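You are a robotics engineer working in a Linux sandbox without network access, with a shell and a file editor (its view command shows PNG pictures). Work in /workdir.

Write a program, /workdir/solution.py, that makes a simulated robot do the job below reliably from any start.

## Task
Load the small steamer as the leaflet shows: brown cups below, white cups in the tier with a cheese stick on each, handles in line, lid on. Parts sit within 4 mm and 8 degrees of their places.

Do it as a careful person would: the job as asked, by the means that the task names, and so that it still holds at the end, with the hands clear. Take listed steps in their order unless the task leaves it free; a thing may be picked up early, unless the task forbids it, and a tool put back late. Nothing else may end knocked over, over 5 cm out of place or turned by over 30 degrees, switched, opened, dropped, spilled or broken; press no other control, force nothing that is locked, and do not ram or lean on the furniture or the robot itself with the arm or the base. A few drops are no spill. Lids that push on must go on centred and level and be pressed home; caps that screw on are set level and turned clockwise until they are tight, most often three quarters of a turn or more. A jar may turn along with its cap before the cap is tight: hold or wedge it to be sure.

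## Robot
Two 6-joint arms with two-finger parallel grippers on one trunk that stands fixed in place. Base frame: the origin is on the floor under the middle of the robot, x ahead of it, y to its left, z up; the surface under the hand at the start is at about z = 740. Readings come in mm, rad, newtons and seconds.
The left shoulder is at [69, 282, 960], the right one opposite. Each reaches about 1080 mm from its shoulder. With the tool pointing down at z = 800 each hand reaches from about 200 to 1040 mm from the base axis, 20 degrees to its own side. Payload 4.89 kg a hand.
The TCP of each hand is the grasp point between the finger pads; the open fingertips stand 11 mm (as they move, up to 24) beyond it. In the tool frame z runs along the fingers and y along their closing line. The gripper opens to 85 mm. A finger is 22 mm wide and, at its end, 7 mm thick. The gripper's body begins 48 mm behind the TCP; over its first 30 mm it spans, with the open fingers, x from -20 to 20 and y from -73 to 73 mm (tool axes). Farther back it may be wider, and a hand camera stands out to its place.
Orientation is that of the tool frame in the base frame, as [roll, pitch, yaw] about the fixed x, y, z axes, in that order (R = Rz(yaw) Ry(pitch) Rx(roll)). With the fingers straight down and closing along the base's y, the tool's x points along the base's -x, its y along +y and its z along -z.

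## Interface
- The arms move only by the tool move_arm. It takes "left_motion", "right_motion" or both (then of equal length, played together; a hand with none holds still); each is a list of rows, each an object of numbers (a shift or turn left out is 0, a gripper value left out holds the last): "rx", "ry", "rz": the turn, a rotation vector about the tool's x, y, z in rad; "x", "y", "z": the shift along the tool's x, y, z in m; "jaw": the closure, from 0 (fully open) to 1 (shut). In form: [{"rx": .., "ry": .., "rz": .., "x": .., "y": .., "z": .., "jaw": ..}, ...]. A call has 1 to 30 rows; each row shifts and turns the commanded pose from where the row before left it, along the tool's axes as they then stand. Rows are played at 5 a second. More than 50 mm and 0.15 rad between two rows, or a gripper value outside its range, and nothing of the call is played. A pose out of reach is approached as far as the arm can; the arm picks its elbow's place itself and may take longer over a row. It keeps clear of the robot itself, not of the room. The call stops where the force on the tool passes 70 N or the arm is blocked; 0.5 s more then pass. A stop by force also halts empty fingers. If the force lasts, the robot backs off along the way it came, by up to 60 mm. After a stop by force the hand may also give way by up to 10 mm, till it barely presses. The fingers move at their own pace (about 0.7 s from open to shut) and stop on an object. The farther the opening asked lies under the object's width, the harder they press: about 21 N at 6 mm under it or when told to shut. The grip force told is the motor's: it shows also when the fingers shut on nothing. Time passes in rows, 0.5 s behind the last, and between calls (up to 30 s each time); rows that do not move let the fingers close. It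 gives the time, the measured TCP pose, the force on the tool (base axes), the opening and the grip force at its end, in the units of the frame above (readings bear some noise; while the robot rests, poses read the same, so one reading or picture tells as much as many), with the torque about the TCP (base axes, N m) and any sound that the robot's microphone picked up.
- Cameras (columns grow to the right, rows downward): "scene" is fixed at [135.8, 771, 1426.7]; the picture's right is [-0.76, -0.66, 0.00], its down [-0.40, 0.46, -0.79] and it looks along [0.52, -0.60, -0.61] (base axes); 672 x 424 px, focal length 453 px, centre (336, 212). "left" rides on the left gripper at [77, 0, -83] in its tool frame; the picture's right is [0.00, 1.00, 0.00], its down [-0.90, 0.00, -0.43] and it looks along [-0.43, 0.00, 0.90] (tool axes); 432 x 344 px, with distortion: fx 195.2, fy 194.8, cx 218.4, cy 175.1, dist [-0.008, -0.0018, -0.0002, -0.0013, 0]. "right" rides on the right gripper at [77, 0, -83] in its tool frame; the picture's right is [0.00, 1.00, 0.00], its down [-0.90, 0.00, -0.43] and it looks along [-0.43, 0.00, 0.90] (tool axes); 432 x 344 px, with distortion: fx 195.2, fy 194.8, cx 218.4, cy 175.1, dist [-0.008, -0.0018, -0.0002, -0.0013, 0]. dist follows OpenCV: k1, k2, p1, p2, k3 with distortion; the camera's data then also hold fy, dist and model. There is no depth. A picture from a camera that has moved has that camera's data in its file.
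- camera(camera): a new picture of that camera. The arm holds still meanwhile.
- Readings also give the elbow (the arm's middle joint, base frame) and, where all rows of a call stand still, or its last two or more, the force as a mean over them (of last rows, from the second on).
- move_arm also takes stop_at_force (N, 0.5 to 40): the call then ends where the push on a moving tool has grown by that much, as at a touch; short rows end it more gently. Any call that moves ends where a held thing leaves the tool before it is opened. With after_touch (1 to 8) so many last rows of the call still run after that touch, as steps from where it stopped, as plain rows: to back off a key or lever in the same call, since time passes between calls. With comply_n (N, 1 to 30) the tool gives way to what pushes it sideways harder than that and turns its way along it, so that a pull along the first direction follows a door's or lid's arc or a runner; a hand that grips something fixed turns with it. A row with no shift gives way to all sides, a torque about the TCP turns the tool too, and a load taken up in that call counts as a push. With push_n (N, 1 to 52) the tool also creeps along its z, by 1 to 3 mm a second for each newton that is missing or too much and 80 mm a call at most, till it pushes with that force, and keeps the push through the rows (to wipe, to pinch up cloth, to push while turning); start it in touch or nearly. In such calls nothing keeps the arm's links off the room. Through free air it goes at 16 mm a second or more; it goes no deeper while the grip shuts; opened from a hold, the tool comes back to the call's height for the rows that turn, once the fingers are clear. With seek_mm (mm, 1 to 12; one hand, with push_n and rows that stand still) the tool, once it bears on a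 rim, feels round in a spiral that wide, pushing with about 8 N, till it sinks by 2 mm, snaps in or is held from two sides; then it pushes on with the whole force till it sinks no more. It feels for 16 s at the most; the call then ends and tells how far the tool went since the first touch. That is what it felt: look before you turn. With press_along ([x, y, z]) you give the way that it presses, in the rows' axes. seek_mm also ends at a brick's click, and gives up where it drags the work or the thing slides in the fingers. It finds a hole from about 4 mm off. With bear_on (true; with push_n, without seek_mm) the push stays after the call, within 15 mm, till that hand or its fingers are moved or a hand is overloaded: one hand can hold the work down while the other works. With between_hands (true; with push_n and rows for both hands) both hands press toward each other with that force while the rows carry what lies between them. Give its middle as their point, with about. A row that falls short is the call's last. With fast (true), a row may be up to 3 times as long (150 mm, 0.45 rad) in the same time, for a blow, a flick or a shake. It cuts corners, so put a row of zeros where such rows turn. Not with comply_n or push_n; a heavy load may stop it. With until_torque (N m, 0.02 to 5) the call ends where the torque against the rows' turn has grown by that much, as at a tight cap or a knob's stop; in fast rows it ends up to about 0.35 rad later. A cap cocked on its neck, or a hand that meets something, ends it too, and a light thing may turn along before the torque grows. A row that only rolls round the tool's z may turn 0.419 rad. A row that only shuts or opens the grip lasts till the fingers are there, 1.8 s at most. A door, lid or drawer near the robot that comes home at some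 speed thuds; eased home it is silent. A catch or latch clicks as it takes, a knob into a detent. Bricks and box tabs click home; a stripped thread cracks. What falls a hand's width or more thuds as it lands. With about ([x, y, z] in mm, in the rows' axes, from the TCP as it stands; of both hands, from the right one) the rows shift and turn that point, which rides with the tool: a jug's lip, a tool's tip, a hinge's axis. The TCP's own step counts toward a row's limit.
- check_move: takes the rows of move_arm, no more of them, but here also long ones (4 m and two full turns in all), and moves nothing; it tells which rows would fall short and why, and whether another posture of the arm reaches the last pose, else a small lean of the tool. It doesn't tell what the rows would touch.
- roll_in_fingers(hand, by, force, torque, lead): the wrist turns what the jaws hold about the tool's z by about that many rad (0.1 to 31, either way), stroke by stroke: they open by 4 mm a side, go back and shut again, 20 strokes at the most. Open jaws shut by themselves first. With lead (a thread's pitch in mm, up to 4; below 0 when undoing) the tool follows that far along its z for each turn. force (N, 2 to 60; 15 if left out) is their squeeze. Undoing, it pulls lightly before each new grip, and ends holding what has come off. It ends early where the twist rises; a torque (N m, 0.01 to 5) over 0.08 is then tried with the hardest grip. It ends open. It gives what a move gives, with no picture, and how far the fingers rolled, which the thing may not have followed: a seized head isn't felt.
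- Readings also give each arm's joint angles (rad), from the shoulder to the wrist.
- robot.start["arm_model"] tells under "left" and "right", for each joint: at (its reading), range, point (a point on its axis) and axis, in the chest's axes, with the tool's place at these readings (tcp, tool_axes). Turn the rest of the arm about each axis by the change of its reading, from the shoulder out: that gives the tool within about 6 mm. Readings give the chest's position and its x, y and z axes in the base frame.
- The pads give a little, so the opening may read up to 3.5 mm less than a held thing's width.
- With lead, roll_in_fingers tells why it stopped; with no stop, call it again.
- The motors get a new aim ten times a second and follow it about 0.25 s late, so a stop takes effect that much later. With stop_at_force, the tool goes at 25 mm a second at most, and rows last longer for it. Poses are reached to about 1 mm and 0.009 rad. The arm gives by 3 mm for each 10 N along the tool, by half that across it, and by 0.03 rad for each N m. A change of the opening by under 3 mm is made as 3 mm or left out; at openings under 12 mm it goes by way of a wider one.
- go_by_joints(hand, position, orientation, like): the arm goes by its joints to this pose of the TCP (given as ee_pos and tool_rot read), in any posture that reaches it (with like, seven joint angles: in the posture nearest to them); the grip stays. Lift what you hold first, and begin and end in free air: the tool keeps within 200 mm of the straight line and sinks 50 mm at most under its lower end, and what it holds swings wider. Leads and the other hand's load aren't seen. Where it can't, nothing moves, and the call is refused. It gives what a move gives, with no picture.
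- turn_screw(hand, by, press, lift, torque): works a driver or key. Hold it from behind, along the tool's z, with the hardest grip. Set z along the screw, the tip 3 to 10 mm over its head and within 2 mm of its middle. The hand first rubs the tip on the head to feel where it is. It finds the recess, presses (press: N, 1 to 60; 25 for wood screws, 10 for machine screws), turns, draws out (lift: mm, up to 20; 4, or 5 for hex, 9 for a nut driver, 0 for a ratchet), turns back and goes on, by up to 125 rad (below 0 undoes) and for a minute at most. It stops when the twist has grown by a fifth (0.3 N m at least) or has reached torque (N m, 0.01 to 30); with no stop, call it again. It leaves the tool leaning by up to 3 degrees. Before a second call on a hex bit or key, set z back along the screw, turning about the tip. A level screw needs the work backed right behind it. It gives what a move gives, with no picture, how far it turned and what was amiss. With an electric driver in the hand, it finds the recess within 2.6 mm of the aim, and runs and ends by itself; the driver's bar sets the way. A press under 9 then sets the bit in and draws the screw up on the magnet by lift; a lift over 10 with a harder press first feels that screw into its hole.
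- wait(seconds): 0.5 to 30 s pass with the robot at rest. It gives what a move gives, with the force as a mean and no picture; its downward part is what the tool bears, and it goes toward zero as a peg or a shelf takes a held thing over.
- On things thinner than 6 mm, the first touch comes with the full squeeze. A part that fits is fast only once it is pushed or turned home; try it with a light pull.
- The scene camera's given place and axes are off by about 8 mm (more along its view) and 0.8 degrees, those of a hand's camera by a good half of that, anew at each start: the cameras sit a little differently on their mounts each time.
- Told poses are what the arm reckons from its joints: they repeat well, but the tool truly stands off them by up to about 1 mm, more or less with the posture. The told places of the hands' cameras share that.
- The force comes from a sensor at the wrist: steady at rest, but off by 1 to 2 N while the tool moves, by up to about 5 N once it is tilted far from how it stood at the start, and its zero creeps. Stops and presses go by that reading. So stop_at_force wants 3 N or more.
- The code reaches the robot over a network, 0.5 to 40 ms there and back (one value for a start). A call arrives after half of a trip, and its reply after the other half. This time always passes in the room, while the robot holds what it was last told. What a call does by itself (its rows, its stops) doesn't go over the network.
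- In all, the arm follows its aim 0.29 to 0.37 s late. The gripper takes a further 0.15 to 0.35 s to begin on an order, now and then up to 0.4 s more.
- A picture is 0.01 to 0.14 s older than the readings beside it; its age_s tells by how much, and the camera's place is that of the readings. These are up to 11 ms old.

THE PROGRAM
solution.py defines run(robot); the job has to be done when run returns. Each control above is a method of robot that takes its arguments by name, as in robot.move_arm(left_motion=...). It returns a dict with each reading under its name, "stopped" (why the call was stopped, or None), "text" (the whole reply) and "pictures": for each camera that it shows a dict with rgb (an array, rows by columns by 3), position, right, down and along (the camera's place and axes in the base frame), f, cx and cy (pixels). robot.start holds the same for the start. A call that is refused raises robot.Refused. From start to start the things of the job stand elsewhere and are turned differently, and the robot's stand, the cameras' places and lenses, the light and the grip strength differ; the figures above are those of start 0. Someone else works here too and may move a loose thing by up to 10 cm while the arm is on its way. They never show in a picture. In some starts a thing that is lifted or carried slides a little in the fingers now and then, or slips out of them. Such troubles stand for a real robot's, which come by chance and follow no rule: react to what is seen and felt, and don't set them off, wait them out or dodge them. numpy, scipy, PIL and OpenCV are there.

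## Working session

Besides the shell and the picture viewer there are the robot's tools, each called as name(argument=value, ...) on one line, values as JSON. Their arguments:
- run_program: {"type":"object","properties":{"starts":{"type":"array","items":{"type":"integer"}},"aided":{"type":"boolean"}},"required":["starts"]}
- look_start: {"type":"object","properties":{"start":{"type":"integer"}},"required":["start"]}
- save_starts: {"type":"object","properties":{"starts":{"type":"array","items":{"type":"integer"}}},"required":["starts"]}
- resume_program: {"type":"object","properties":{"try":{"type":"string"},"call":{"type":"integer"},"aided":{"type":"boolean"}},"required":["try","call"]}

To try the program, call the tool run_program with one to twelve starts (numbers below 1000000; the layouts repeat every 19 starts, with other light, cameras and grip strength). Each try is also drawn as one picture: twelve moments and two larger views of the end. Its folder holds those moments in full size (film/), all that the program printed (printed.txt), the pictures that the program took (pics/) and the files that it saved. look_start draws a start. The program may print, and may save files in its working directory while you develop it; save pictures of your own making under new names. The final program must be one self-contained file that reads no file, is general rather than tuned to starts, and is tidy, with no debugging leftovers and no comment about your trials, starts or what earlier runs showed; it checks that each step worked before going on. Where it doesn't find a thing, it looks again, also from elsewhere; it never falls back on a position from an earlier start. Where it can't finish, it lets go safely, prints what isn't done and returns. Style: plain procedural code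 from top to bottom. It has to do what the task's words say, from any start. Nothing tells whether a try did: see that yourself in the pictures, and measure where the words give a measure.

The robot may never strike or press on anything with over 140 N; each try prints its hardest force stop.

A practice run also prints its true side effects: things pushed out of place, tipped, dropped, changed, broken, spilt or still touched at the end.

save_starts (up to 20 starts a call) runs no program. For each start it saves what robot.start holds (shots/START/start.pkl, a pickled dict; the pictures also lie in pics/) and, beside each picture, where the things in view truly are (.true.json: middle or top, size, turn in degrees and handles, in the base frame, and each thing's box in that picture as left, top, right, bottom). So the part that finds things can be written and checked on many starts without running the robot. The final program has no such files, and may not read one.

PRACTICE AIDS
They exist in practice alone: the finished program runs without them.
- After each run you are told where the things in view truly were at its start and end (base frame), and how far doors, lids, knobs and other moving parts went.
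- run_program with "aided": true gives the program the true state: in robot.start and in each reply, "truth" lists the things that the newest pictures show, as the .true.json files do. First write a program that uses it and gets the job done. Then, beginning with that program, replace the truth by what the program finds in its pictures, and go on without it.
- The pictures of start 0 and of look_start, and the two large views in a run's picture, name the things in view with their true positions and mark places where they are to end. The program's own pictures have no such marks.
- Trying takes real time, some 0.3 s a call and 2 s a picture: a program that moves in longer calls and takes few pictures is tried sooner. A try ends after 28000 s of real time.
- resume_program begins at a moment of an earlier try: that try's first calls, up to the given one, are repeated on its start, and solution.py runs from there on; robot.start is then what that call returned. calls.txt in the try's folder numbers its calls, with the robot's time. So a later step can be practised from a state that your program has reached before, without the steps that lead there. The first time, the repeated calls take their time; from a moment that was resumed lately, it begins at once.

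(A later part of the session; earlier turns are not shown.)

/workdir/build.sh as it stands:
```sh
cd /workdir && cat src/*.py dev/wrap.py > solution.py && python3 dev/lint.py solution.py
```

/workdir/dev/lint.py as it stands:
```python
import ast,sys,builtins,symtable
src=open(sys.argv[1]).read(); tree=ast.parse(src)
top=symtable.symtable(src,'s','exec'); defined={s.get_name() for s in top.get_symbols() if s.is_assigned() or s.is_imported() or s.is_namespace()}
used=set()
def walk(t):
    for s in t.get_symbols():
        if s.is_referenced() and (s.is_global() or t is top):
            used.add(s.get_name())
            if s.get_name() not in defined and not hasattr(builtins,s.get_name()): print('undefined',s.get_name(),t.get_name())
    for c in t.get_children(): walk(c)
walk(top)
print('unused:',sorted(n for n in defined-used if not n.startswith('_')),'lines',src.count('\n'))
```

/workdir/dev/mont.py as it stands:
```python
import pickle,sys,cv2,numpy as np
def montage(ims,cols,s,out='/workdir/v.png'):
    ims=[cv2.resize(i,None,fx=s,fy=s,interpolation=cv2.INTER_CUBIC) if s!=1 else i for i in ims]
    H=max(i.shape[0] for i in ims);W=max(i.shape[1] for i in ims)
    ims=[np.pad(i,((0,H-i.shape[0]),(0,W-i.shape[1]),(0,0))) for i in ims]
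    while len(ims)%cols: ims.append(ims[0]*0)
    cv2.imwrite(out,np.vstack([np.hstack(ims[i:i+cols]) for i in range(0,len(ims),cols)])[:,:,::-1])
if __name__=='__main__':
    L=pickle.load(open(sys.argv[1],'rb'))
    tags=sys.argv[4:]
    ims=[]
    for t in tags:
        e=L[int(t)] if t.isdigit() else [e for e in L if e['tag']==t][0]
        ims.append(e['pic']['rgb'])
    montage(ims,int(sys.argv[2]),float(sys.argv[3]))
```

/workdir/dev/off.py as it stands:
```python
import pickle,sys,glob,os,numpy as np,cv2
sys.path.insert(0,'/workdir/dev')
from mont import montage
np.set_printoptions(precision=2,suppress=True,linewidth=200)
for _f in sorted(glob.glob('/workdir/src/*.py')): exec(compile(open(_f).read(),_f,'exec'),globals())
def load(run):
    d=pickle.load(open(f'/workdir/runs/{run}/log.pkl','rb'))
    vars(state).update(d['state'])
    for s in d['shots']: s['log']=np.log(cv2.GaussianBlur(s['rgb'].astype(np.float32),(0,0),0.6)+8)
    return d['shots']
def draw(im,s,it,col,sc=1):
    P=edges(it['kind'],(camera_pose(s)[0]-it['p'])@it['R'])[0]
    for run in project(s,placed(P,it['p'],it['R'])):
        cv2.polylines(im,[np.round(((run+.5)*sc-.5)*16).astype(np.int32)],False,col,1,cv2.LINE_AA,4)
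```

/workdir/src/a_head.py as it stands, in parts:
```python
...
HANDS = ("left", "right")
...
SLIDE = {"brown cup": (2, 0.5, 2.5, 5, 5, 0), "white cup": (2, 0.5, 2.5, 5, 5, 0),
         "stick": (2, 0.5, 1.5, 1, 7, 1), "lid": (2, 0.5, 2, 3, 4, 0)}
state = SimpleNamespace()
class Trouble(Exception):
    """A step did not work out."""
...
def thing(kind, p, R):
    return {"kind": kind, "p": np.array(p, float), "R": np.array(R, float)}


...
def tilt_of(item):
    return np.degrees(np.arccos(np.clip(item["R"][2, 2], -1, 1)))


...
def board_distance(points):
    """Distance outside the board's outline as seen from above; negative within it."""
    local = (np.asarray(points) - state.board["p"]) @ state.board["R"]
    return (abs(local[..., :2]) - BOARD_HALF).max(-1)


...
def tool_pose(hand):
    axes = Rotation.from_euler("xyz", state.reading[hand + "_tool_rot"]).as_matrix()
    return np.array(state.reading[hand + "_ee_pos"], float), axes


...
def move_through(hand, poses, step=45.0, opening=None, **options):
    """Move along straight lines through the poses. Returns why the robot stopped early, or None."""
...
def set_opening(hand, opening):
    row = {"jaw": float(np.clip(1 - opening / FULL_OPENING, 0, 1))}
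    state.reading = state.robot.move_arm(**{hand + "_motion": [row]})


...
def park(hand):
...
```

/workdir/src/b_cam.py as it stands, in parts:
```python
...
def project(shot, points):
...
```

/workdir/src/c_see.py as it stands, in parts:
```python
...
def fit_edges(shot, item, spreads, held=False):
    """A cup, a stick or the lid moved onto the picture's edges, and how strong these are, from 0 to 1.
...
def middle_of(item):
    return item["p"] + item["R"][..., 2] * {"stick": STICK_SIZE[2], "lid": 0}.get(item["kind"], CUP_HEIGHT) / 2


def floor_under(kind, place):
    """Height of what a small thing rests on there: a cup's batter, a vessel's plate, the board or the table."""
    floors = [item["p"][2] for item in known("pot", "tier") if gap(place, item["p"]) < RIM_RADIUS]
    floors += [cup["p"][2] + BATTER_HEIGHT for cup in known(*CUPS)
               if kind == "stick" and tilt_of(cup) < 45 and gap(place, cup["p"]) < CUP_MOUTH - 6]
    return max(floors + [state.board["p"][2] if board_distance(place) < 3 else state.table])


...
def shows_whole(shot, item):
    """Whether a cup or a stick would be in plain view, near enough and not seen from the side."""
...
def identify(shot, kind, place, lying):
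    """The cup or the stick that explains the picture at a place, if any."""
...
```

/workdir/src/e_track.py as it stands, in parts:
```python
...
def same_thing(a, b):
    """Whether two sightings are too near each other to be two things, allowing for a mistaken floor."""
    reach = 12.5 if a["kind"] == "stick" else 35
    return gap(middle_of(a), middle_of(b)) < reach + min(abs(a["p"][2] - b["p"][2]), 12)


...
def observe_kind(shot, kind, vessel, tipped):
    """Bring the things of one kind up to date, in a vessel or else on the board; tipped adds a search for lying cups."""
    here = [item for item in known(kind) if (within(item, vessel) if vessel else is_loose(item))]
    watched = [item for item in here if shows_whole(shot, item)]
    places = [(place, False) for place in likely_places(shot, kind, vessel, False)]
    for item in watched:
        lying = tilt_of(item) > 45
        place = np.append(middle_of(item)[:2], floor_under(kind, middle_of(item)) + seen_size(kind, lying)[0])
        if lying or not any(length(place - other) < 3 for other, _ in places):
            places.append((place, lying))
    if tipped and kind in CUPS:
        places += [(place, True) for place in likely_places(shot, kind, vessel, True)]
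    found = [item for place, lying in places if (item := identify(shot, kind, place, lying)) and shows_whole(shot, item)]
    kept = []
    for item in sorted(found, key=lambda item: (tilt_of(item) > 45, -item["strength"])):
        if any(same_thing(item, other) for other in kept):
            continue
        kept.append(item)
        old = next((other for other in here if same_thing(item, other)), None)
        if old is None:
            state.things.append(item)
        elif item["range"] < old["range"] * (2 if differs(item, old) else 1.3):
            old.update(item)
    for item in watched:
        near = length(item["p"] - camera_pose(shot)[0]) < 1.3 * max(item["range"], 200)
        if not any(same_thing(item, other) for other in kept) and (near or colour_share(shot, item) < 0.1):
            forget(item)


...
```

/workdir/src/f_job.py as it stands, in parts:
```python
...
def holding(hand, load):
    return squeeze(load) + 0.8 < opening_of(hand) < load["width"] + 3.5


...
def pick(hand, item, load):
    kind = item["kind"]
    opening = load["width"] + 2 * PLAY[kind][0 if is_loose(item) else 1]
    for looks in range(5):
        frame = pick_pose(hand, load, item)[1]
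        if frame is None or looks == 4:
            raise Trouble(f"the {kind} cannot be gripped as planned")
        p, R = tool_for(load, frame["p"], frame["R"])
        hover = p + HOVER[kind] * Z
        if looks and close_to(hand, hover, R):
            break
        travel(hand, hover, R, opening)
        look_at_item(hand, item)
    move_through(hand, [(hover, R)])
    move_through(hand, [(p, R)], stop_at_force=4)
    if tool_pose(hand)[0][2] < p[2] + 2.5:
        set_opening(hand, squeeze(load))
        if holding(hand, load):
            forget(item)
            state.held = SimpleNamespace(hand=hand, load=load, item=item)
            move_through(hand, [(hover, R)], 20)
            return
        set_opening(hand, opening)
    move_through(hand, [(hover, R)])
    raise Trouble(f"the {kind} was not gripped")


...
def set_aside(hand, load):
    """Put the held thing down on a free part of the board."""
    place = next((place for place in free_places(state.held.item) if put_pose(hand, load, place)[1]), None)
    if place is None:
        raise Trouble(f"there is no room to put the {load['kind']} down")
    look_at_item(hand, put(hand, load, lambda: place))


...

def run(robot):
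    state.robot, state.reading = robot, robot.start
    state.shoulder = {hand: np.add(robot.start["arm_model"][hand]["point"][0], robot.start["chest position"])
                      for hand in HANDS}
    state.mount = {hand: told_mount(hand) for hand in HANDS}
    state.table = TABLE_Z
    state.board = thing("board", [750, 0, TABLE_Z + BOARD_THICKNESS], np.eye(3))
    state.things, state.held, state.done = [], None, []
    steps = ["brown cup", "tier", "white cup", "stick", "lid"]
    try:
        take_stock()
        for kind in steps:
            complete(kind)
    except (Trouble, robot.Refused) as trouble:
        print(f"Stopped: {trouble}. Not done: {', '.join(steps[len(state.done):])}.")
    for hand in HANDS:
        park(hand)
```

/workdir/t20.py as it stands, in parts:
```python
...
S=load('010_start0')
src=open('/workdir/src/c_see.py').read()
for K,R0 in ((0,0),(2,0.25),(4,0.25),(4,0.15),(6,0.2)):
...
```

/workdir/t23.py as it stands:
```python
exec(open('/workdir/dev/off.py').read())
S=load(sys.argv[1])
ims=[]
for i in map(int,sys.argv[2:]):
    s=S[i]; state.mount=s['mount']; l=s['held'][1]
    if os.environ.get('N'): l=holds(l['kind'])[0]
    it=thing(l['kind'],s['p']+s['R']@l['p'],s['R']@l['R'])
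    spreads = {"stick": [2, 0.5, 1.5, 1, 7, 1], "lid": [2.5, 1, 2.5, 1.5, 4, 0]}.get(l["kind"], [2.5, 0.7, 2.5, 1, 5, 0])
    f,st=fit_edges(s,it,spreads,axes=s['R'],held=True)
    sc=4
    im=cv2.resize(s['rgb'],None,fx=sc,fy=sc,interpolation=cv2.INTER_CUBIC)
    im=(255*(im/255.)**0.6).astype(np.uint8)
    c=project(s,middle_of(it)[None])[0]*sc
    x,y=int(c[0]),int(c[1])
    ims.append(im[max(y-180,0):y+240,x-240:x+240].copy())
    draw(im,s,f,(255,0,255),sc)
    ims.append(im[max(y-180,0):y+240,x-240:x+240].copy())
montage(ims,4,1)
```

View /workdir/v.png

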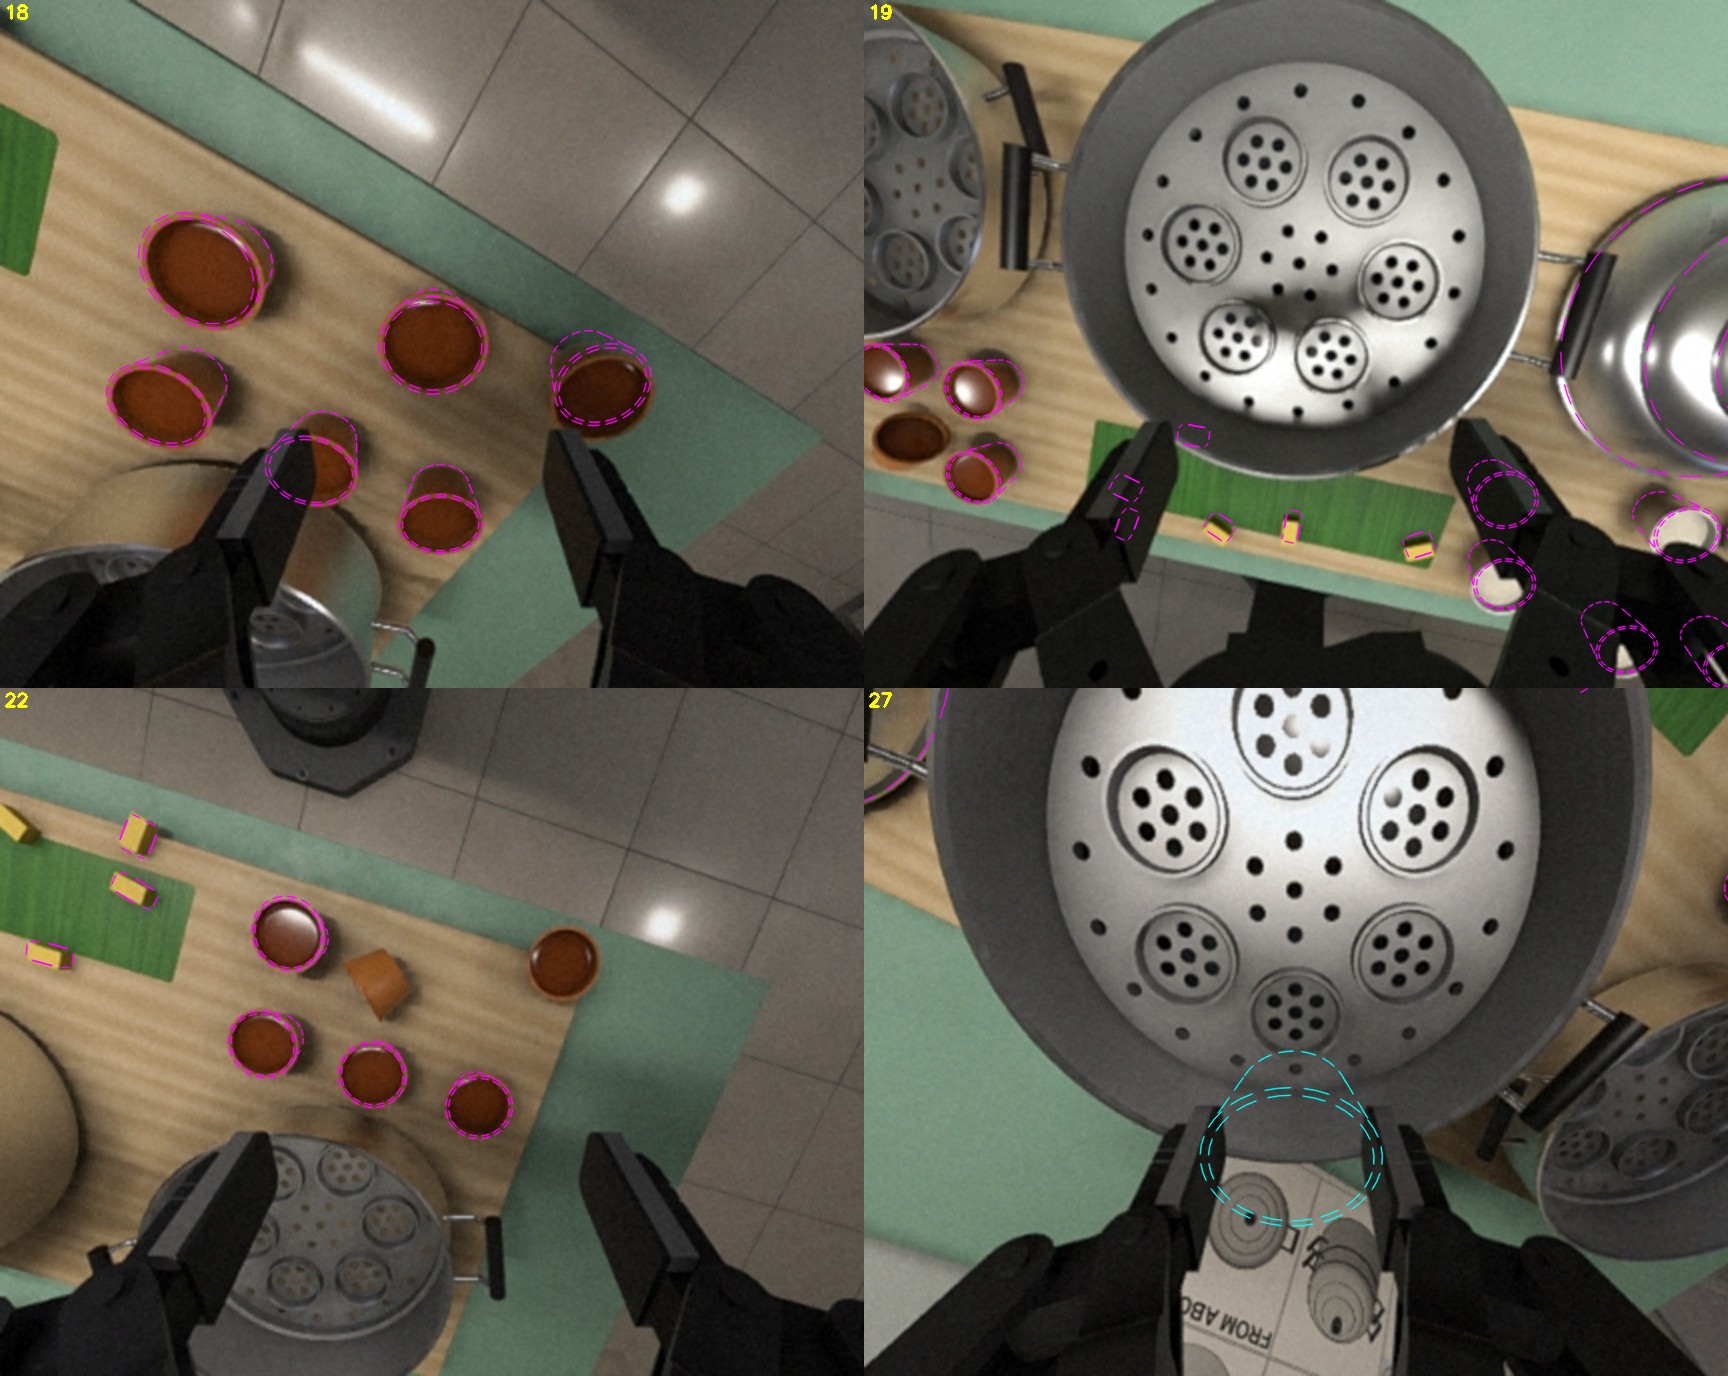

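```bash
cd /workdir && python - <<'EOF'
s=open('src/c_see.py').read()
s=s.replace('''    return max(floors + [state.board["p"][2] if board_distance(place) < 3 else state.table])''',
'''    on_the_board = board_distance(place) < (3 if kind == "stick" else 10)
    return max(floors + [state.board["p"][2] if on_the_board else state.table])''')
open('src/c_see.py','w').write(s)
s=open('src/e_track.py').read()
s=s.replace('''    found = [item for place, lying in places if (item := identify(shot, kind, place, lying)) and shows_whole(shot, item)]
    kept = []
    for item in sorted(found, key=lambda item: (tilt_of(item) > 45, -item["strength"])):
        if any(same_thing(item, other) for other in kept):
            continue
''','''    found = [item for place, lying in places if (item := identify(shot, kind, place, lying))]
    kept = []
    for item in sorted(found, key=lambda item: (tilt_of(item) > 45, -item["strength"])):
        if any(same_thing(item, other) for other in kept) or not shows_whole(shot, item):
            continue
''')
s=s.replace("if not any(same_thing(item, other) for other in kept) and (near or","if not any(same_thing(item, other) for other in found) and (near or")
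open('src/e_track.py','w').write(s)
s=open('src/f_job.py').read()
s=s.replace('''            move_through(hand, [(hover, R)], 20)
            return
        set_opening''','''            if move_through(hand, [(hover, R)], 20):
                raise Trouble(f"the {kind} was not lifted")
            return
        set_opening''')
s=s.replace('''def run(robot):''','''def withdraw():
    """Put down what is still held, if need be right where it is, and take the hands away."""
    if state.held:
        hand, load = state.held.hand, state.held.load
        try:
            set_aside(hand, load)
        except (Trouble, state.robot.Refused):
            p, R = tool_pose(hand)
            if state.held and holding(hand, load):
                move_through(hand, [(np.append(p[:2], state.table + 30), R)], stop_at_force=3)
                set_opening(hand, load["width"] + 12)
                move_through(hand, [(p, R)], 10)
            state.held = None
    for hand in HANDS:
        try:
            park(hand)
        except (Trouble, state.robot.Refused) as trouble:
            print(f"The {hand} hand stays where it is: {trouble}.")


def run(robot):''')
s=s.replace('''    for hand in HANDS:
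        park(hand)
''','''    withdraw()
''')
open('src/f_job.py','w').write(s)
EOF
tail -25 src/f_job.py; sh build.sh
```

```text
                move_through(hand, [(p, R)], 10)
            state.held = None
    for hand in HANDS:
        try:
            park(hand)
        except (Trouble, state.robot.Refused) as trouble:
            print(f"The {hand} hand stays where it is: {trouble}.")


def run(robot):
    state.robot, state.reading = robot, robot.start
    state.shoulder = {hand: np.add(robot.start["arm_model"][hand]["point"][0], robot.start["chest position"])
                      for hand in HANDS}
    state.mount = {hand: told_mount(hand) for hand in HANDS}
    state.table = TABLE_Z
    state.board = thing("board", [750, 0, TABLE_Z + BOARD_THICKNESS], np.eye(3))
    state.things, state.held, state.done = [], None, []
    steps = ["brown cup", "tier", "white cup", "stick", "lid"]
    try:
        take_stock()
        for kind in steps:
            complete(kind)
    except (Trouble, robot.Refused) as trouble:
        print(f"Stopped: {trouble}. Not done: {', '.join(steps[len(state.done):])}.")
    withdraw()
unused: [] lines 1585
```

run_program(starts=[0,1,2], aided=true)

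```text
start 0: the program ran to its end; ended at 955 s after 596 calls; force stops 0; side effects: none; picture: runs/012_start0/film.png
truly, at the start (base frame, mm): small steamer pot middle [776.0, 78.0, 814.0], turned -90.0 degrees; small steamer tier middle [779.0, 393.0, 785.0], turned -68.0 degrees; small steamer lid middle [779.0, -227.0, 806.0], turned -90.0 degrees; brown batter cup middle [551.0, 323.0, 767.0], turned -90.0 degrees; white batter cup middle [554.0, -128.0, 767.0], turned -50.0 degrees; cheese stick middle [553.0, 200.0, 757.0], turned -11.0 degrees; brown batter cup middle [531.0, 422.0, 767.0], turned -95.0 degrees; white batter cup middle [516.0, -242.0, 767.0], turned 36.0 degrees; cheese stick middle [618.0, 147.0, 757.0], turned -2.0 degrees; brown batter cup middle [515.0, 507.0, 767.0], turned -131.0 degrees; white batter cup middle [522.0, -331.0, 767.0], turned -92.0 degrees; cheese stick middle [533.0, 112.0, 757.0], turned -27.0 degrees; brown batter cup middle [629.0, 323.0, 767.0], turned -90.0 degrees; white batter cup middle [627.0, -107.0, 767.0], turned 85.0 degrees; cheese stick middle [515.0, 198.0, 757.0], turned -102.0 degrees; brown batter cup middle [629.0, 403.0, 767.0], turned -90.0 degrees
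truly, at the end (base frame, mm): small steamer pot middle [776.0, 78.0, 814.0], turned -90.0 degrees; small steamer tier middle [776.0, 78.0, 900.0], turned -90.0 degrees; small steamer lid middle [779.0, -227.0, 806.0], turned -90.0 degrees; white batter cup middle [829.0, 48.0, 886.0], turned 46.0 degrees; cheese stick middle [775.0, 18.0, 901.0], turned -90.0 degrees; white batter cup middle [777.0, 139.0, 886.0], turned 20.0 degrees; cheese stick middle [618.0, 147.0, 757.0], turned -2.0 degrees; white batter cup middle [777.0, 19.0, 886.0], turned -122.0 degrees; cheese stick middle [776.0, 139.0, 901.0], turned -89.0 degrees; white batter cup middle [829.0, 109.0, 886.0], turned 85.0 degrees; cheese stick middle [725.0, 109.0, 901.0], turned -29.0 degrees; white batter cup middle [724.0, 48.0, 886.0], turned -105.0 degrees; cheese stick middle [829.0, 47.0, 901.0], turned -29.0 degrees; white batter cup middle [723.0, 109.0, 886.0], turned 151.0 degrees; cheese stick middle [829.0, 109.0, 901.0], turned 31.0 degrees; purple puto pack middle [696.0, -635.0, 762.0], turned 3.0 degrees
Trouble: the tier is not where it was.
Trouble: the tier is not where it was.
Trouble: the tier is not where it was.
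Trouble: the tier is not where it was.
Trouble: the tier is not where it was.
Trouble: the tier is not where it was.
Trouble: the tier is not where it was.
Trouble: the tier is not where it was.
Trouble: the tier is not where it was.
Trouble: the tier is not where it was.
Trouble: the tier is not where it was.
Trouble: the tier is not where it was.
Trouble: the tier is not where it was.
Trouble: the tier is not where it was.
Trouble: the tier is not where it was.
Trouble: the tier is not where it was.
Stopped: placing the stick keeps failing. Not done: stick, lid.
cpu 84.2

start 1: the program ran to its end; ended at 734 s after 311 calls; force stops 0; side effects: none; picture: runs/012_start1/film.png
truly, at the start (base frame, mm): small steamer pot middle [876.0, 78.0, 814.0], turned -90.0 degrees; small steamer tier middle [879.0, 393.0, 785.0], turned -68.0 degrees; small steamer lid middle [879.0, -227.0, 806.0], turned -90.0 degrees; brown batter cup middle [655.0, 304.0, 767.0], turned -78.0 degrees; white batter cup middle [618.0, -105.0, 767.0], turned 154.0 degrees; cheese stick middle [734.0, 127.0, 757.0], turned -43.0 degrees; brown batter cup middle [623.0, 390.0, 767.0], turned -25.0 degrees; white batter cup middle [651.0, -247.0, 767.0], turned -90.0 degrees; cheese stick middle [734.0, 182.0, 757.0], turned -157.0 degrees; brown batter cup middle [651.0, 483.0, 767.0], turned -90.0 degrees; white batter cup middle [651.0, -327.0, 767.0], turned -90.0 degrees; cheese stick middle [671.0, -46.0, 757.0], turned 160.0 degrees; brown batter cup middle [729.0, 323.0, 767.0], turned -90.0 degrees; white batter cup middle [729.0, -167.0, 767.0], turned -90.0 degrees; cheese stick middle [676.0, 2.0, 757.0], turned -136.0 degrees; brown batter cup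 middle [729.0, 403.0, 767.0], turned -90.0 degrees
truly, at the end (base frame, mm): small steamer pot middle [876.0, 78.0, 814.0], turned -90.0 degrees; small steamer tier middle [875.0, 77.0, 900.0], turned -91.0 degrees; small steamer lid middle [879.0, -227.0, 806.0], turned -90.0 degrees; white batter cup middle [927.0, 107.0, 886.0], turned -45.0 degrees; cheese stick middle [734.0, 127.0, 757.0], turned -43.0 degrees; brown batter cup middle [927.0, 48.0, 837.0], turned 97.0 degrees; white batter cup middle [651.0, -247.0, 767.0], turned -90.0 degrees; cheese stick middle [734.0, 182.0, 757.0], turned -157.0 degrees; white batter cup middle [651.0, -327.0, 767.0], turned -90.0 degrees; brown batter cup middle [824.0, 108.0, 837.0], turned 45.0 degrees; white batter cup middle [729.0, -167.0, 767.0], turned -90.0 degrees; brown batter cup middle [824.0, 49.0, 837.0], turned -136.0 degrees; white batter cup middle [729.0, -247.0, 767.0], turned -90.0 degrees; brown batter cup middle [877.0, 137.0, 837.0], turned -127.0 degrees; white batter cup middle [729.0, -327.0, 767.0], turned -90.0 degrees; cheese stick middle [635.0, 240.0, 757.0], turned 102.0 degrees
Trouble: the brown cup cannot be set down as it is held.
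Trouble: the brown cup cannot be set down as it is held.
Trouble: the white cup is not where it was.
Trouble: no white cup can be gripped.
Trouble: no white cup can be gripped.
Trouble: no white cup can be gripped.
Trouble: no white cup can be gripped.
Trouble: no white cup can be gripped.
Trouble: no white cup can be gripped.
Trouble: no white cup can be gripped.
Trouble: no white cup can be gripped.
Trouble: no white cup can be gripped.
Trouble: no white cup can be gripped.
Trouble: no white cup can be gripped.
Stopped: placing the white cup keeps failing. Not done: white cup, stick, lid.
cpu 148.5

start 2: the program ran to its end; ended at 1152 s after 546 calls; force stops 0; side effects: none; picture: runs/012_start2/film.png
truly, at the start (base frame, mm): small steamer pot middle [873.0, -62.0, 814.0], turned -91.0 degrees; small steamer tier middle [879.0, 252.0, 785.0], turned -69.0 degrees; small steamer lid middle [873.0, -368.0, 806.0], turned -91.0 degrees; brown batter cup middle [650.0, 185.0, 767.0], turned -91.0 degrees; white batter cup middle [633.0, -346.0, 767.0], turned 83.0 degrees; cheese stick middle [665.0, -8.0, 757.0], turned -99.0 degrees; brown batter cup middle [651.0, 265.0, 767.0], turned -91.0 degrees; white batter cup middle [649.0, -231.0, 767.0], turned -7.0 degrees; cheese stick middle [669.0, 125.0, 757.0], turned -15.0 degrees; brown batter cup middle [651.0, 345.0, 767.0], turned -91.0 degrees; white batter cup middle [616.0, -477.0, 767.0], turned -145.0 degrees; cheese stick middle [627.0, -24.0, 757.0], turned 148.0 degrees; brown batter cup middle [728.0, 184.0, 767.0], turned -91.0 degrees; white batter cup middle [724.0, -306.0, 767.0], turned -91.0 degrees; cheese stick middle [681.0, -52.0, 757.0], turned 19.0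 degrees; brown batter cup middle [729.0, 264.0, 767.0], turned -91.0 degrees
truly, at the end (base frame, mm): small steamer pot middle [873.0, -63.0, 814.0], turned -91.0 degrees; small steamer tier middle [874.0, -64.0, 900.0], turned -91.0 degrees; small steamer lid middle [873.0, -368.0, 806.0], turned -91.0 degrees; white batter cup middle [926.0, -33.0, 886.0], turned 78.0 degrees; cheese stick middle [665.0, -8.0, 757.0], turned -99.0 degrees; white batter cup middle [873.0, -124.0, 886.0], turned 8.0 degrees; cheese stick middle [669.0, 125.0, 757.0], turned -15.0 degrees; brown batter cup middle [873.0, -2.0, 837.0], turned -11.0 degrees; white batter cup middle [925.0, -95.0, 886.0], turned -151.0 degrees; cheese stick middle [627.0, -24.0, 757.0], turned 148.0 degrees; white batter cup middle [724.0, -306.0, 767.0], turned -91.0 degrees; cheese stick middle [681.0, -52.0, 757.0], turned 19.0 degrees; brown batter cup middle [821.0, -32.0, 837.0], turned -69.0 degrees; white batter cup middle [723.0, -386.0, 767.0], turned -91.0 degrees; cheese stick middle [730.0, -33.0, 757.0], turned -14.0 degrees; brown batter cup middle [820.0, -92.0, 837.0], turned -31.0 degrees
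Trouble: the white cup did not go down into its place.
Trouble: the tier is not where it was.
Trouble: the white cup did not go down into its place.
Trouble: the tier is not where it was.
Trouble: the tier is not where it was.
Trouble: the tier is not where it was.
Trouble: the white cup did not go down into its place.
Trouble: the white cup did not go down into its place.
Trouble: the white cup did not go down into its place.
Trouble: the white cup did not go down into its place.
Trouble: the white cup did not go down into its place.
Trouble: the white cup did not go down into its place.
Trouble: the white cup did not go down into its place.
Trouble: the white cup did not go down into its place.
Trouble: the tier is not where it was.
Trouble: the white cup did not go down into its place.
Stopped: placing the white cup keeps failing. Not done: white cup, stick, lid.
cpu 74.7
```

```bash
cd /workdir; grep -n "DONE" runs/012_start0/trace.txt; awk '/DONE white/{f=1} f' runs/012_start0/trace.txt | cut -c1-170 | head -90
```

```text
52:[148 s36 302] DONE brown cup
69:[170 s40 348] DONE tier
121:[276 s59 546] DONE white cup
[276 s59 546] DONE white cup
[276 s59 546]       white cup [828.  109.9 871.1] [0.51, 1.0] err[-1.   0.9  0.1] tilt 0/0 GOAL d[1.2 0.9 0. ] yaw-0.0
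[276 s59 546]       white cup [827.8  49.3 871.1] [0.42, 1.0] err[-1.2  1.3  0.1] tilt 0/0 GOAL d[0.6 0.3 0. ] yaw+0.0
[276 s59 546]       white cup [775.4 139.5 871.1] [0.54, 1.0] err[-1.6  0.5  0.1] tilt 0/0 GOAL d[0.8 1.  0. ] yaw+0.0
[276 s59 546]       white cup [776.3  19.  871.1] [0.39, 1.0] err[0.3 1.  0.1] tilt 0/0 GOAL d[ 0.8  0.4 -0. ] yaw+0.0
[276 s59 546]       white cup [723.3 108.1 871.1] [0.32, 0.98] err[-53.7 -30.9   0.1] tilt 0/0 GOAL d[ 0.5 -0.   0. ] yaw+0.0
[276 s59 546]       white cup [723.8  48.4 871.1] [0.18, 1.0] err[-52.2  30.4   0.1] tilt 0/0 GOAL d[ 0.5  0.2 -0. ] yaw-0.0
[277 s59 553] PICK left stick [547.3  47.5 752. ] handicap 0.0 tilt 5 w 13.0
[280 s60 558]   item [1.8 0.7 0. ] stick [549.1  48.2 752. ] [0.59, 1.0] err[ 16.1 -63.8   0.5] yaw-64 tilt 0/0 
[282 s61 560]   item [-0.2  1.8  0. ] stick [548.9  49.9 752. ] [0.55, 1.0] err[ 15.9 -62.1   0.5] yaw-58 tilt 0/0 
[285 s61 566]   jaw 11.0 -> 12.9 6.1 N z 778.9 F [0.7, 0.5, -1.1]
[289 s62 571]   load [-0.1 -0.2 -0. ] [-0.8  6.9  1.1] stick [827.9 108.1 955.2] 0.97 err[210.1 -39.5 203.6] yaw+31 tilt 7/0
[289 s62 571]   meas True [ 1.1 -0.9 -0.5] err[ 0.2 -0.3 -0.1] yaw-0 tilt 0/0 [14, 18, 14]
[293 s62 579]   jaw 19.0 -> 19.5 0.1 N z 924.0 F [0.8, 0.2, -1.6]
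[296 s63 581]   meas True [-0.3 -0.   0.3] err[-0.2 -0.3  0.2] yaw-0 tilt 0/0 [15, 18, 15]
[296 s63 581]   item [ 0.4 -0.7  0.3] stick [829.2 107.3 895.8] [0.88, 1.0] err[211.2 -39.7 144.3] yaw+31 tilt 0/0 GOAL d[ 0.7 -0.5  0. ] yaw-0.5
[296 s63 581] PICK left stick [557.7 -64.  752. ] handicap 0.01 tilt 10 w 13.0
[299 s64 586]   item [-0.   0.8  0. ] stick [557.7 -63.2 752. ] [0.8, 1.0] err[  24.7 -175.2    0.5] yaw+52 tilt 0/0 
[302 s64 591]   jaw 11.0 -> 12.9 4.3 N z 779.6 F [0.2, 0.6, 0.4]
[306 s65 597]   load [ 1.1 -0.4  1.1] [-0.  20.5 -0.3] stick [828.2  49.  956.2] 0.9 err[209.2 -99.7 204.4] yaw-28 tilt 21/0
[306 s65 597]   meas True [ 0.3 -0.   0.2] err[ 0.1 -0.4  0.3] yaw-0 tilt 0/0 [15, 16, 15]
[308 s66 602]   load [-0.3 -0.  -0.3] [-0.4 -6.3  0.7] stick [828.   48.2 955.9] 0.97 err[209.7 -99.4 204.3] yaw-29 tilt 6/0
[308 s66 602]   meas True [-0.5  0.1 -0.2] err[-0.4 -0.3  0.2] yaw-0 tilt 0/0 [16, 17, 16]
[312 s66 610]   jaw 19.0 -> 18.3 0.1 N z 926.2 F [0.2, 0.6, 0.0]
[315 s67 612]   meas True [ 0.3 -0.1  0.1] err[-0.  -0.3  0.2] yaw-0 tilt 0/0 [16, 19, 16]
[315 s67 612]   item [0.8 1.5 0.1] stick [828.7  49.3 895.8] [0.88, 1.0] err[210.7 -97.7 144.3] yaw-27 tilt 0/0 GOAL d[ 0.4  1.4 -0. ] yaw+1.1
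[315 s67 612] PICK left stick [534.2 112.1 752. ] handicap 0.0 tilt 5 w 13.0
[318 s68 616]   item [0.4 0.3 0. ] stick [534.6 112.3 752. ] [0.69, 1.0] err[1.6 0.3 0.5] yaw-4 tilt 0/0 
[321 s68 622]   jaw 11.0 -> 12.9 4.3 N z 778.5 F [0.7, 0.7, -0.6]
[325 s69 627]   load [0.6 0.4 0.2] [-0.8  7.1  1. ] stick [776.4 137.9 956.1] 0.97 err[ 1.1 -0.2 -0.4] yaw-1 tilt 7/1
[325 s69 627]   meas True [-0.  -0.3 -0. ] err[-0.  -0.6  0.2] yaw-0 tilt 0/0 [14, 18, 14]
[329 s69 636]   jaw 19.0 -> 18.3 0.1 N z 922.0 F [0.7, 0.8, -1.2]
[332 s70 638]   meas True [ 0.3  0.  -0.6] err[ 0.3 -0.6 -0.4] yaw-0 tilt 0/0 [14, 18, 14]
[332 s70 638]   item [ 1.3  0.9 -0.6] stick [777.6 138.8 895.2] [0.86, 1.0] err[ 1.6 -0.2 -0.3] yaw+0 tilt 0/0 GOAL d[0.7 0.6 0. ] yaw+1.6
[332 s70 638] PICK left stick [553.6 199.  752. ] handicap 0.0 tilt 5 w 13.0
[335 s71 643]   item [-1.1  0.8  0. ] stick [552.4 199.8 752. ] [0.56, 1.0] err[-0.6 -0.2  0.5] yaw+7 tilt 0/0 
[337 s71 644]   STOP stopped in row 2 (left hand): the force on the tool changed by as much as was asked; the commanded pose now lies on the row's line, as far along as t
[338 s71 649]   jaw 11.0 -> 12.9 4.5 N z 781.5 F [0.7, 0.4, 0.2]
[342 s72 654]   load [ 2.  -0.1  0.8] [ 0.1  9.  -0.1] stick [774.3  17.  954.4] 1.0 err[-0.8 -0.   0.8] yaw-0 tilt 9/0
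[342 s72 654]   meas True [-0.2  0.3  0.7] err[ 0.1 -0.3  0.3] yaw-0 tilt 0/0 [16, 19, 14]
[346 s72 662]   jaw 19.0 -> 18.7 0.0 N z 926.3 F [0.7, 0.5, -1.9]
[349 s73 664]   meas True [ 0.1 -0.1 -0.4] err[ 0.3 -0.4 -0.1] yaw-0 tilt 0/0 [18, 17, 17]
[349 s73 664]   item [ 3.1  0.9 -0.4] stick [779.6  18.4 895.5] [0.9, 1.0] err[ 1.6 -0.6  0. ] yaw-0 tilt 0/0 GOAL d[ 2.8  0.4 -0. ] yaw-0.3
[349 s73 664] PICK left stick [779.6  18.4 895.5] handicap 0.0 tilt 0 w 13.0
[351 s74 666]   meas True [-0.3  0.1  0.2] err[-0.1 -0.3  0.1] yaw-0 tilt 0/0 [16, 18, 16]
[351 s74 666]   item [-0.5  0.1  0.2] stick [779.1  18.5 895.7] [0.84, 1.0] err[ 1.1 -0.5  0.2] yaw+1 tilt 0/0 GOAL d[ 2.7  0.4 -0. ] yaw+0.7
[354 s74 672]   jaw 11.0 -> 12.9 4.0 N z 921.8 F [0.8, 0.4, -0.3]
[357 s75 674]   load [ 0.6 -0.   0.7] [0.1 8.6 0.1] stick [775.7  18.4 955.6] 1.0 err[ 0.5 -0.6 -1. ] yaw-0 tilt 8/0
[357 s75 674]   meas True [-0.2 -0.1  0.1] err[-0.3 -0.4  0.3] yaw-0 tilt 0/0 [16, 17, 15]
[361 s75 682]   jaw 19.0 -> 18.3 0.1 N z 922.7 F [0.3, 0.7, -1.0]
[364 s76 684]   meas True [0.2 0.1 0.3] err[-0.  -0.3  0.5] yaw-0 tilt 0/0 [15, 18, 14]
[364 s76 684]   item [-0.5 -0.1  0.3] stick [775.7  17.8 896.1] [0.89, 1.0] err[ 0.7 -0.2  0.6] yaw+0 tilt 0/0 GOAL d[-0.6 -0.3 -0. ] yaw+0.4
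[364 s76 684] PICK left stick [515.3 198.  752. ] handicap 0.0 tilt 5 w 13.0
[367 s77 689]   item [ 4.1 -0.8  0. ] stick [519.4 197.2 752. ] [0.84, 1.0] err[0.4 0.2 0.5] yaw+1 tilt 0/0 
[370 s77 694]   jaw 11.0 -> 12.9 4.6 N z 779.2 F [0.3, 0.5, -0.7]
[374 s78 699]   load [ 0.2 -0.3  0.2] [0.2 4.5 0.7] stick [724.5 107.7 955.6] 0.94 err[0.7 0.1 0.1] yaw-0 tilt 5/1
[374 s78 699]   meas True [-0.  -0.1 -0.3] err[-0.  -0.4  0.2] yaw-0 tilt 0/0 [16, 18, 16]
[378 s78 707]   jaw 19.0 -> 19.5 0.0 N z 923.2 F [0.4, 0.8, -0.5]
[381 s79 709]   meas True [-0.   0.1 -0.3] err[-0.  -0.3 -0.1] yaw-0 tilt 0/0 [16, 18, 15]
[381 s79 709]   item [-0.2  1.8 -0.3] stick [724.  109.4 895.5] [0.9, 1.0] err[1.  1.4 0. ] yaw+0 tilt 0/0 GOAL d[-0.2  1.4  0. ] yaw+1.6
[381 s79 709] PICK left stick [828.7  48.3 895.5] handicap 0.02 tilt 10 w 13.0
[383 s80 712]   meas True [-0.3  0.1 -0.1] err[-0.3 -0.2 -0.2] yaw-0 tilt 1/0 [14, 19, 14]
[383 s80 712]   item [-0.3  0.7 -0.1] stick [828.4  49.  895.5] [0.88, 1.0] err[53.4 31.  -0. ] yaw+60 tilt 0/0 GOAL d[ 0.1  1.1 -0. ] yaw-0.3
[386 s80 718]   jaw 11.0 -> 12.9 4.4 N z 923.5 F [0.5, 0.8, -0.5]
[389 s81 720]   load [ 1.1 -0.2  0.2] [-0.7  3.6  1.3] stick [828.4  46.8 954.5] 0.99 err[53.6 29.1 59. ] yaw+59 tilt 4/0
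[389 s81 720]   meas True [ 0.4  0.1 -0.6] err[ 0.1 -0.1 -0.7] yaw-0 tilt 1/0 [17, 18, 17]
[393 s81 728]   jaw 19.0 -> 18.3 0.0 N z 923.0 F [0.4, 1.0, -1.0]
[396 s82 730]   meas True [-0.2  1.  -0.5] err[-0.1  0.9 -1.2] yaw+0 tilt 1/0 [15, 18, 15]
[396 s82 730]   item [ 0.9  1.  -0.5] stick [829.8  48.9 894.4] [0.9, 1.0] err[54.8 30.9 -1.1] yaw+61 tilt 0/0 GOAL d[ 0.8  0.2 -0. ] yaw+1.1
[396 s82 730] PICK left stick [722.1 111.2 894.4] handicap 0.0 tilt 0 w 13.0
[398 s83 732]   meas True [ 1.8 -0.5 -1.9] err[ 1.6  0.4 -3.2] yaw+0 tilt 2/0 [19, 19, 18]
[398 s83 732]   - GONE white cup [724.9  48.6 867.4] [0.4, 1.0] err[-52.1  29.6  -3.6] tilt 1/0
[398 s83 732]   item [ 2.7 -0.5 -1.9] stick [724.8 110.7 892.4] [0.9, 1.0] err[ 1.8  2.7 -3.1] yaw-0 tilt 0/0 GOAL d[-0.8  1.2  0. ] yaw+0.9
[400 s83 734]   STOP stopped in row 2 (left hand): the force on the tool changed by as much as was asked; the commanded pose now lies on the row's line, as far along as t
[401 s83 739]   jaw 11.0 -> 12.9 4.5 N z 920.4 F [0.4, 0.6, 0.5]
[404 s84 741]   load [ 0.   0.5 -0.2] [-1.   2.6  0.4] stick [725.6 110.3 952.9] 0.95 err[ 0.8  1.4 -1.6] yaw-0 tilt 3/0
[404 s84 741]   meas True [ 1.7  0.7 -3.2] err[ 3.4  1.  -6.3] yaw+0 tilt 2/0 [15, 24, 15]
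[406 s84 742]   STOP stopped in row 2 (left hand): the force on the tool changed by as much as was asked; the commanded pose now lies on the row's line, as far along as t
[407 s84 746]   jaw 19.0 -> 18.3 0.0 N z 921.0 F [0.4, 0.7, -0.3]
[410 s85 748]   meas True [ 3.5  1.4 -6.8] err[  6.9   2.4 -13.2] yaw+1 tilt 3/0 [15, 26, 13]
[410 s85 748]   item [ 3.8  4.6 -6.8] stick [729.1 115.9 882.4] [0.9, 1.0] err[  4.1   6.9 -13.1] yaw+1 tilt 0/0 GOAL d[6.3 0.2 0. ] yaw+2.7
[411 s85 753] PICK right stick [784.1  15.1 882.4] handicap 0.0 tilt 5 w 13.0
[413 s86 758]   meas False [0. 0. 0.] err[  6.9   2.4 -13.2] yaw+1 tilt 3/0 [10, 41, 9]
[413 s86 758] TROUBLE the tier is not where it was
[413 s86 758] RECOVER
[415 s87 760]   meas True [ 1.3 -0.4  0. ] err[-0.   0.7  0.5] tilt 0/0 [np.float64(0.42), np.float32(1.0)]
[415 s87 760]   insp lid [ 779.  -226.3  752. ] 0 err[-0.   0.7  0.5] tilt 0/0 
[418 s88 768]   meas False [0. 0. 0.] err[  6.9   2.4 -13.2] yaw+1 tilt 3/0 [6, 45, 5]
[420 s89 773]   meas False [0. 0. 0.] err[  6.9   2.4 -13.2] yaw+1 tilt 3/0 [3, 45, 2]
[420 s89 773]   meas True [-6.8 -2.5 13.8] err[ 0.1 -0.1  0.5] yaw+61 tilt 5/0 [22, 38, 19]
```

```bash
cd /workdir && python t23.py 012_start0 62 65 66 69 72 75; grep -n "^ *33[5-9]\b" runs/012_start0/calls.txt | cut -c1-300
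```

```text
335:335 643.1 s camera
336:336 644.2 s move_arm
337:337 647.5 s move_arm
338:338 648.7 s move_arm
339:339 649.9 s move_armTraceback (most recent call last):
  File "/workdir/t23.py", line 9, in <module>
    f,st=fit_edges(s,it,spreads,axes=s['R'],held=True)
         ~~~~~~~~~^^^^^^^^^^^^^^^^^^^^^^^^^^^^^^^^^^^^
TypeError: fit_edges() got an unexpected keyword argument 'axes'
```

View /workdir/v.png

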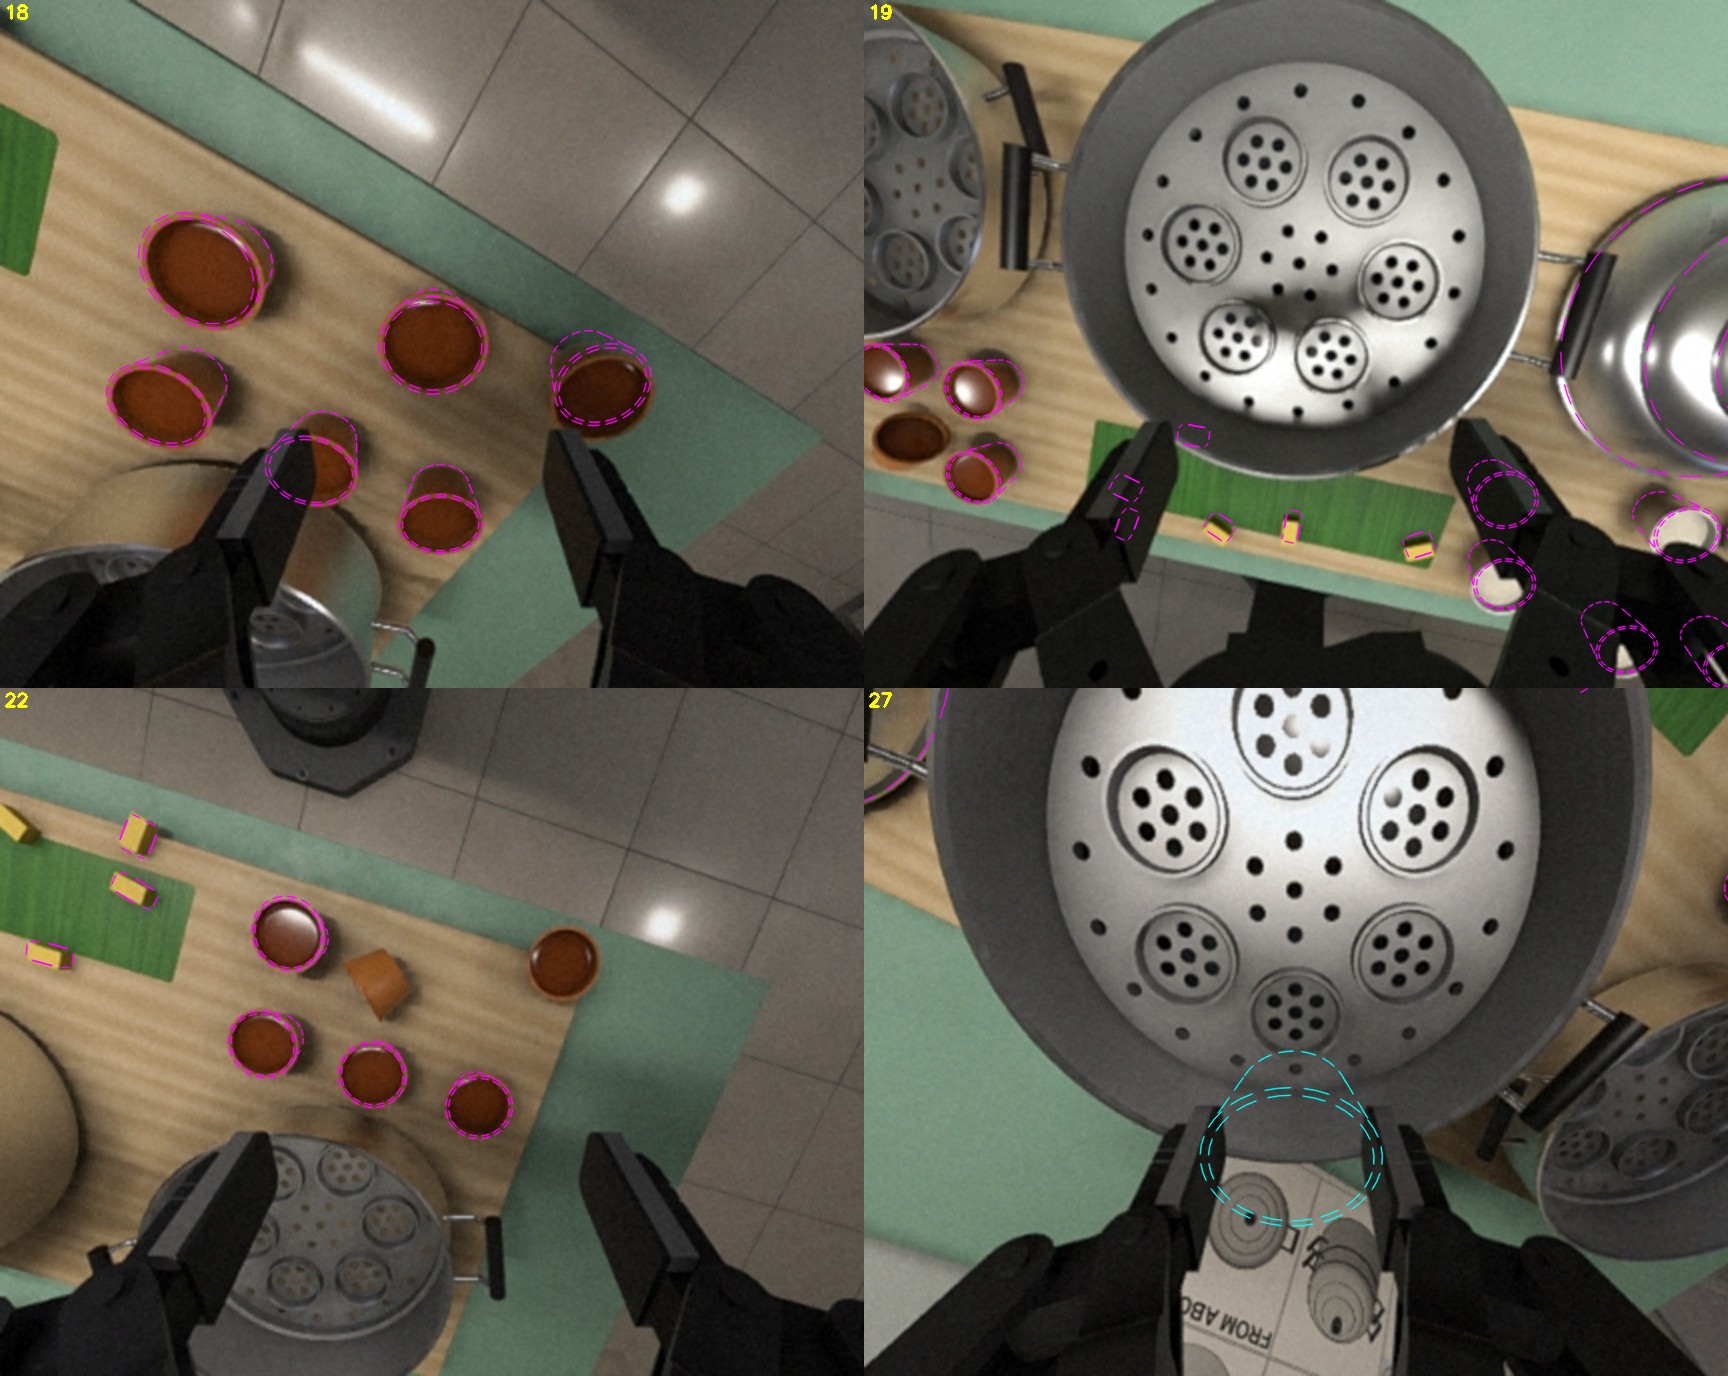

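```bash
cd /workdir && cat > t23.py <<'EOF'
exec(open('/workdir/dev/off.py').read())
S=load(sys.argv[1])
ims=[]
for i in map(int,sys.argv[2:]):
    s=S[i]; state.mount=s['mount']; l=s['held'][1]
    it=thing(l['kind'],s['p']+s['R']@l['p'],s['R']@l['R'])
    f=it
    for share in (1,0.5): f,st=fit_edges(s,f,share*np.array(SLIDE[l['kind']]),held=True)
    sc,w,h={'stick':(5,130,170),'lid':(1.5,320,240)}.get(l['kind'],(3,180,160))
    im=cv2.resize(s['rgb'],None,fx=sc,fy=sc,interpolation=cv2.INTER_CUBIC)
    im=(255*(im/255.)**0.6).astype(np.uint8)
    c=project(s,middle_of(it)[None])[0]*sc
    x,y=int(c[0]),int(c[1])
    crop=lambda: im[max(y-h,0):y+h,max(x-w,0):x+w].copy()
    ims.append(crop())
    draw(im,s,it,(0,255,255),sc)
    draw(im,s,f,(255,0,255),sc)
    ims.append(crop())
montage(ims,6,1)
EOF
rm v.png; python t23.py 012_start0 62 65 66 69 72 75
```

```text
(no output)
```

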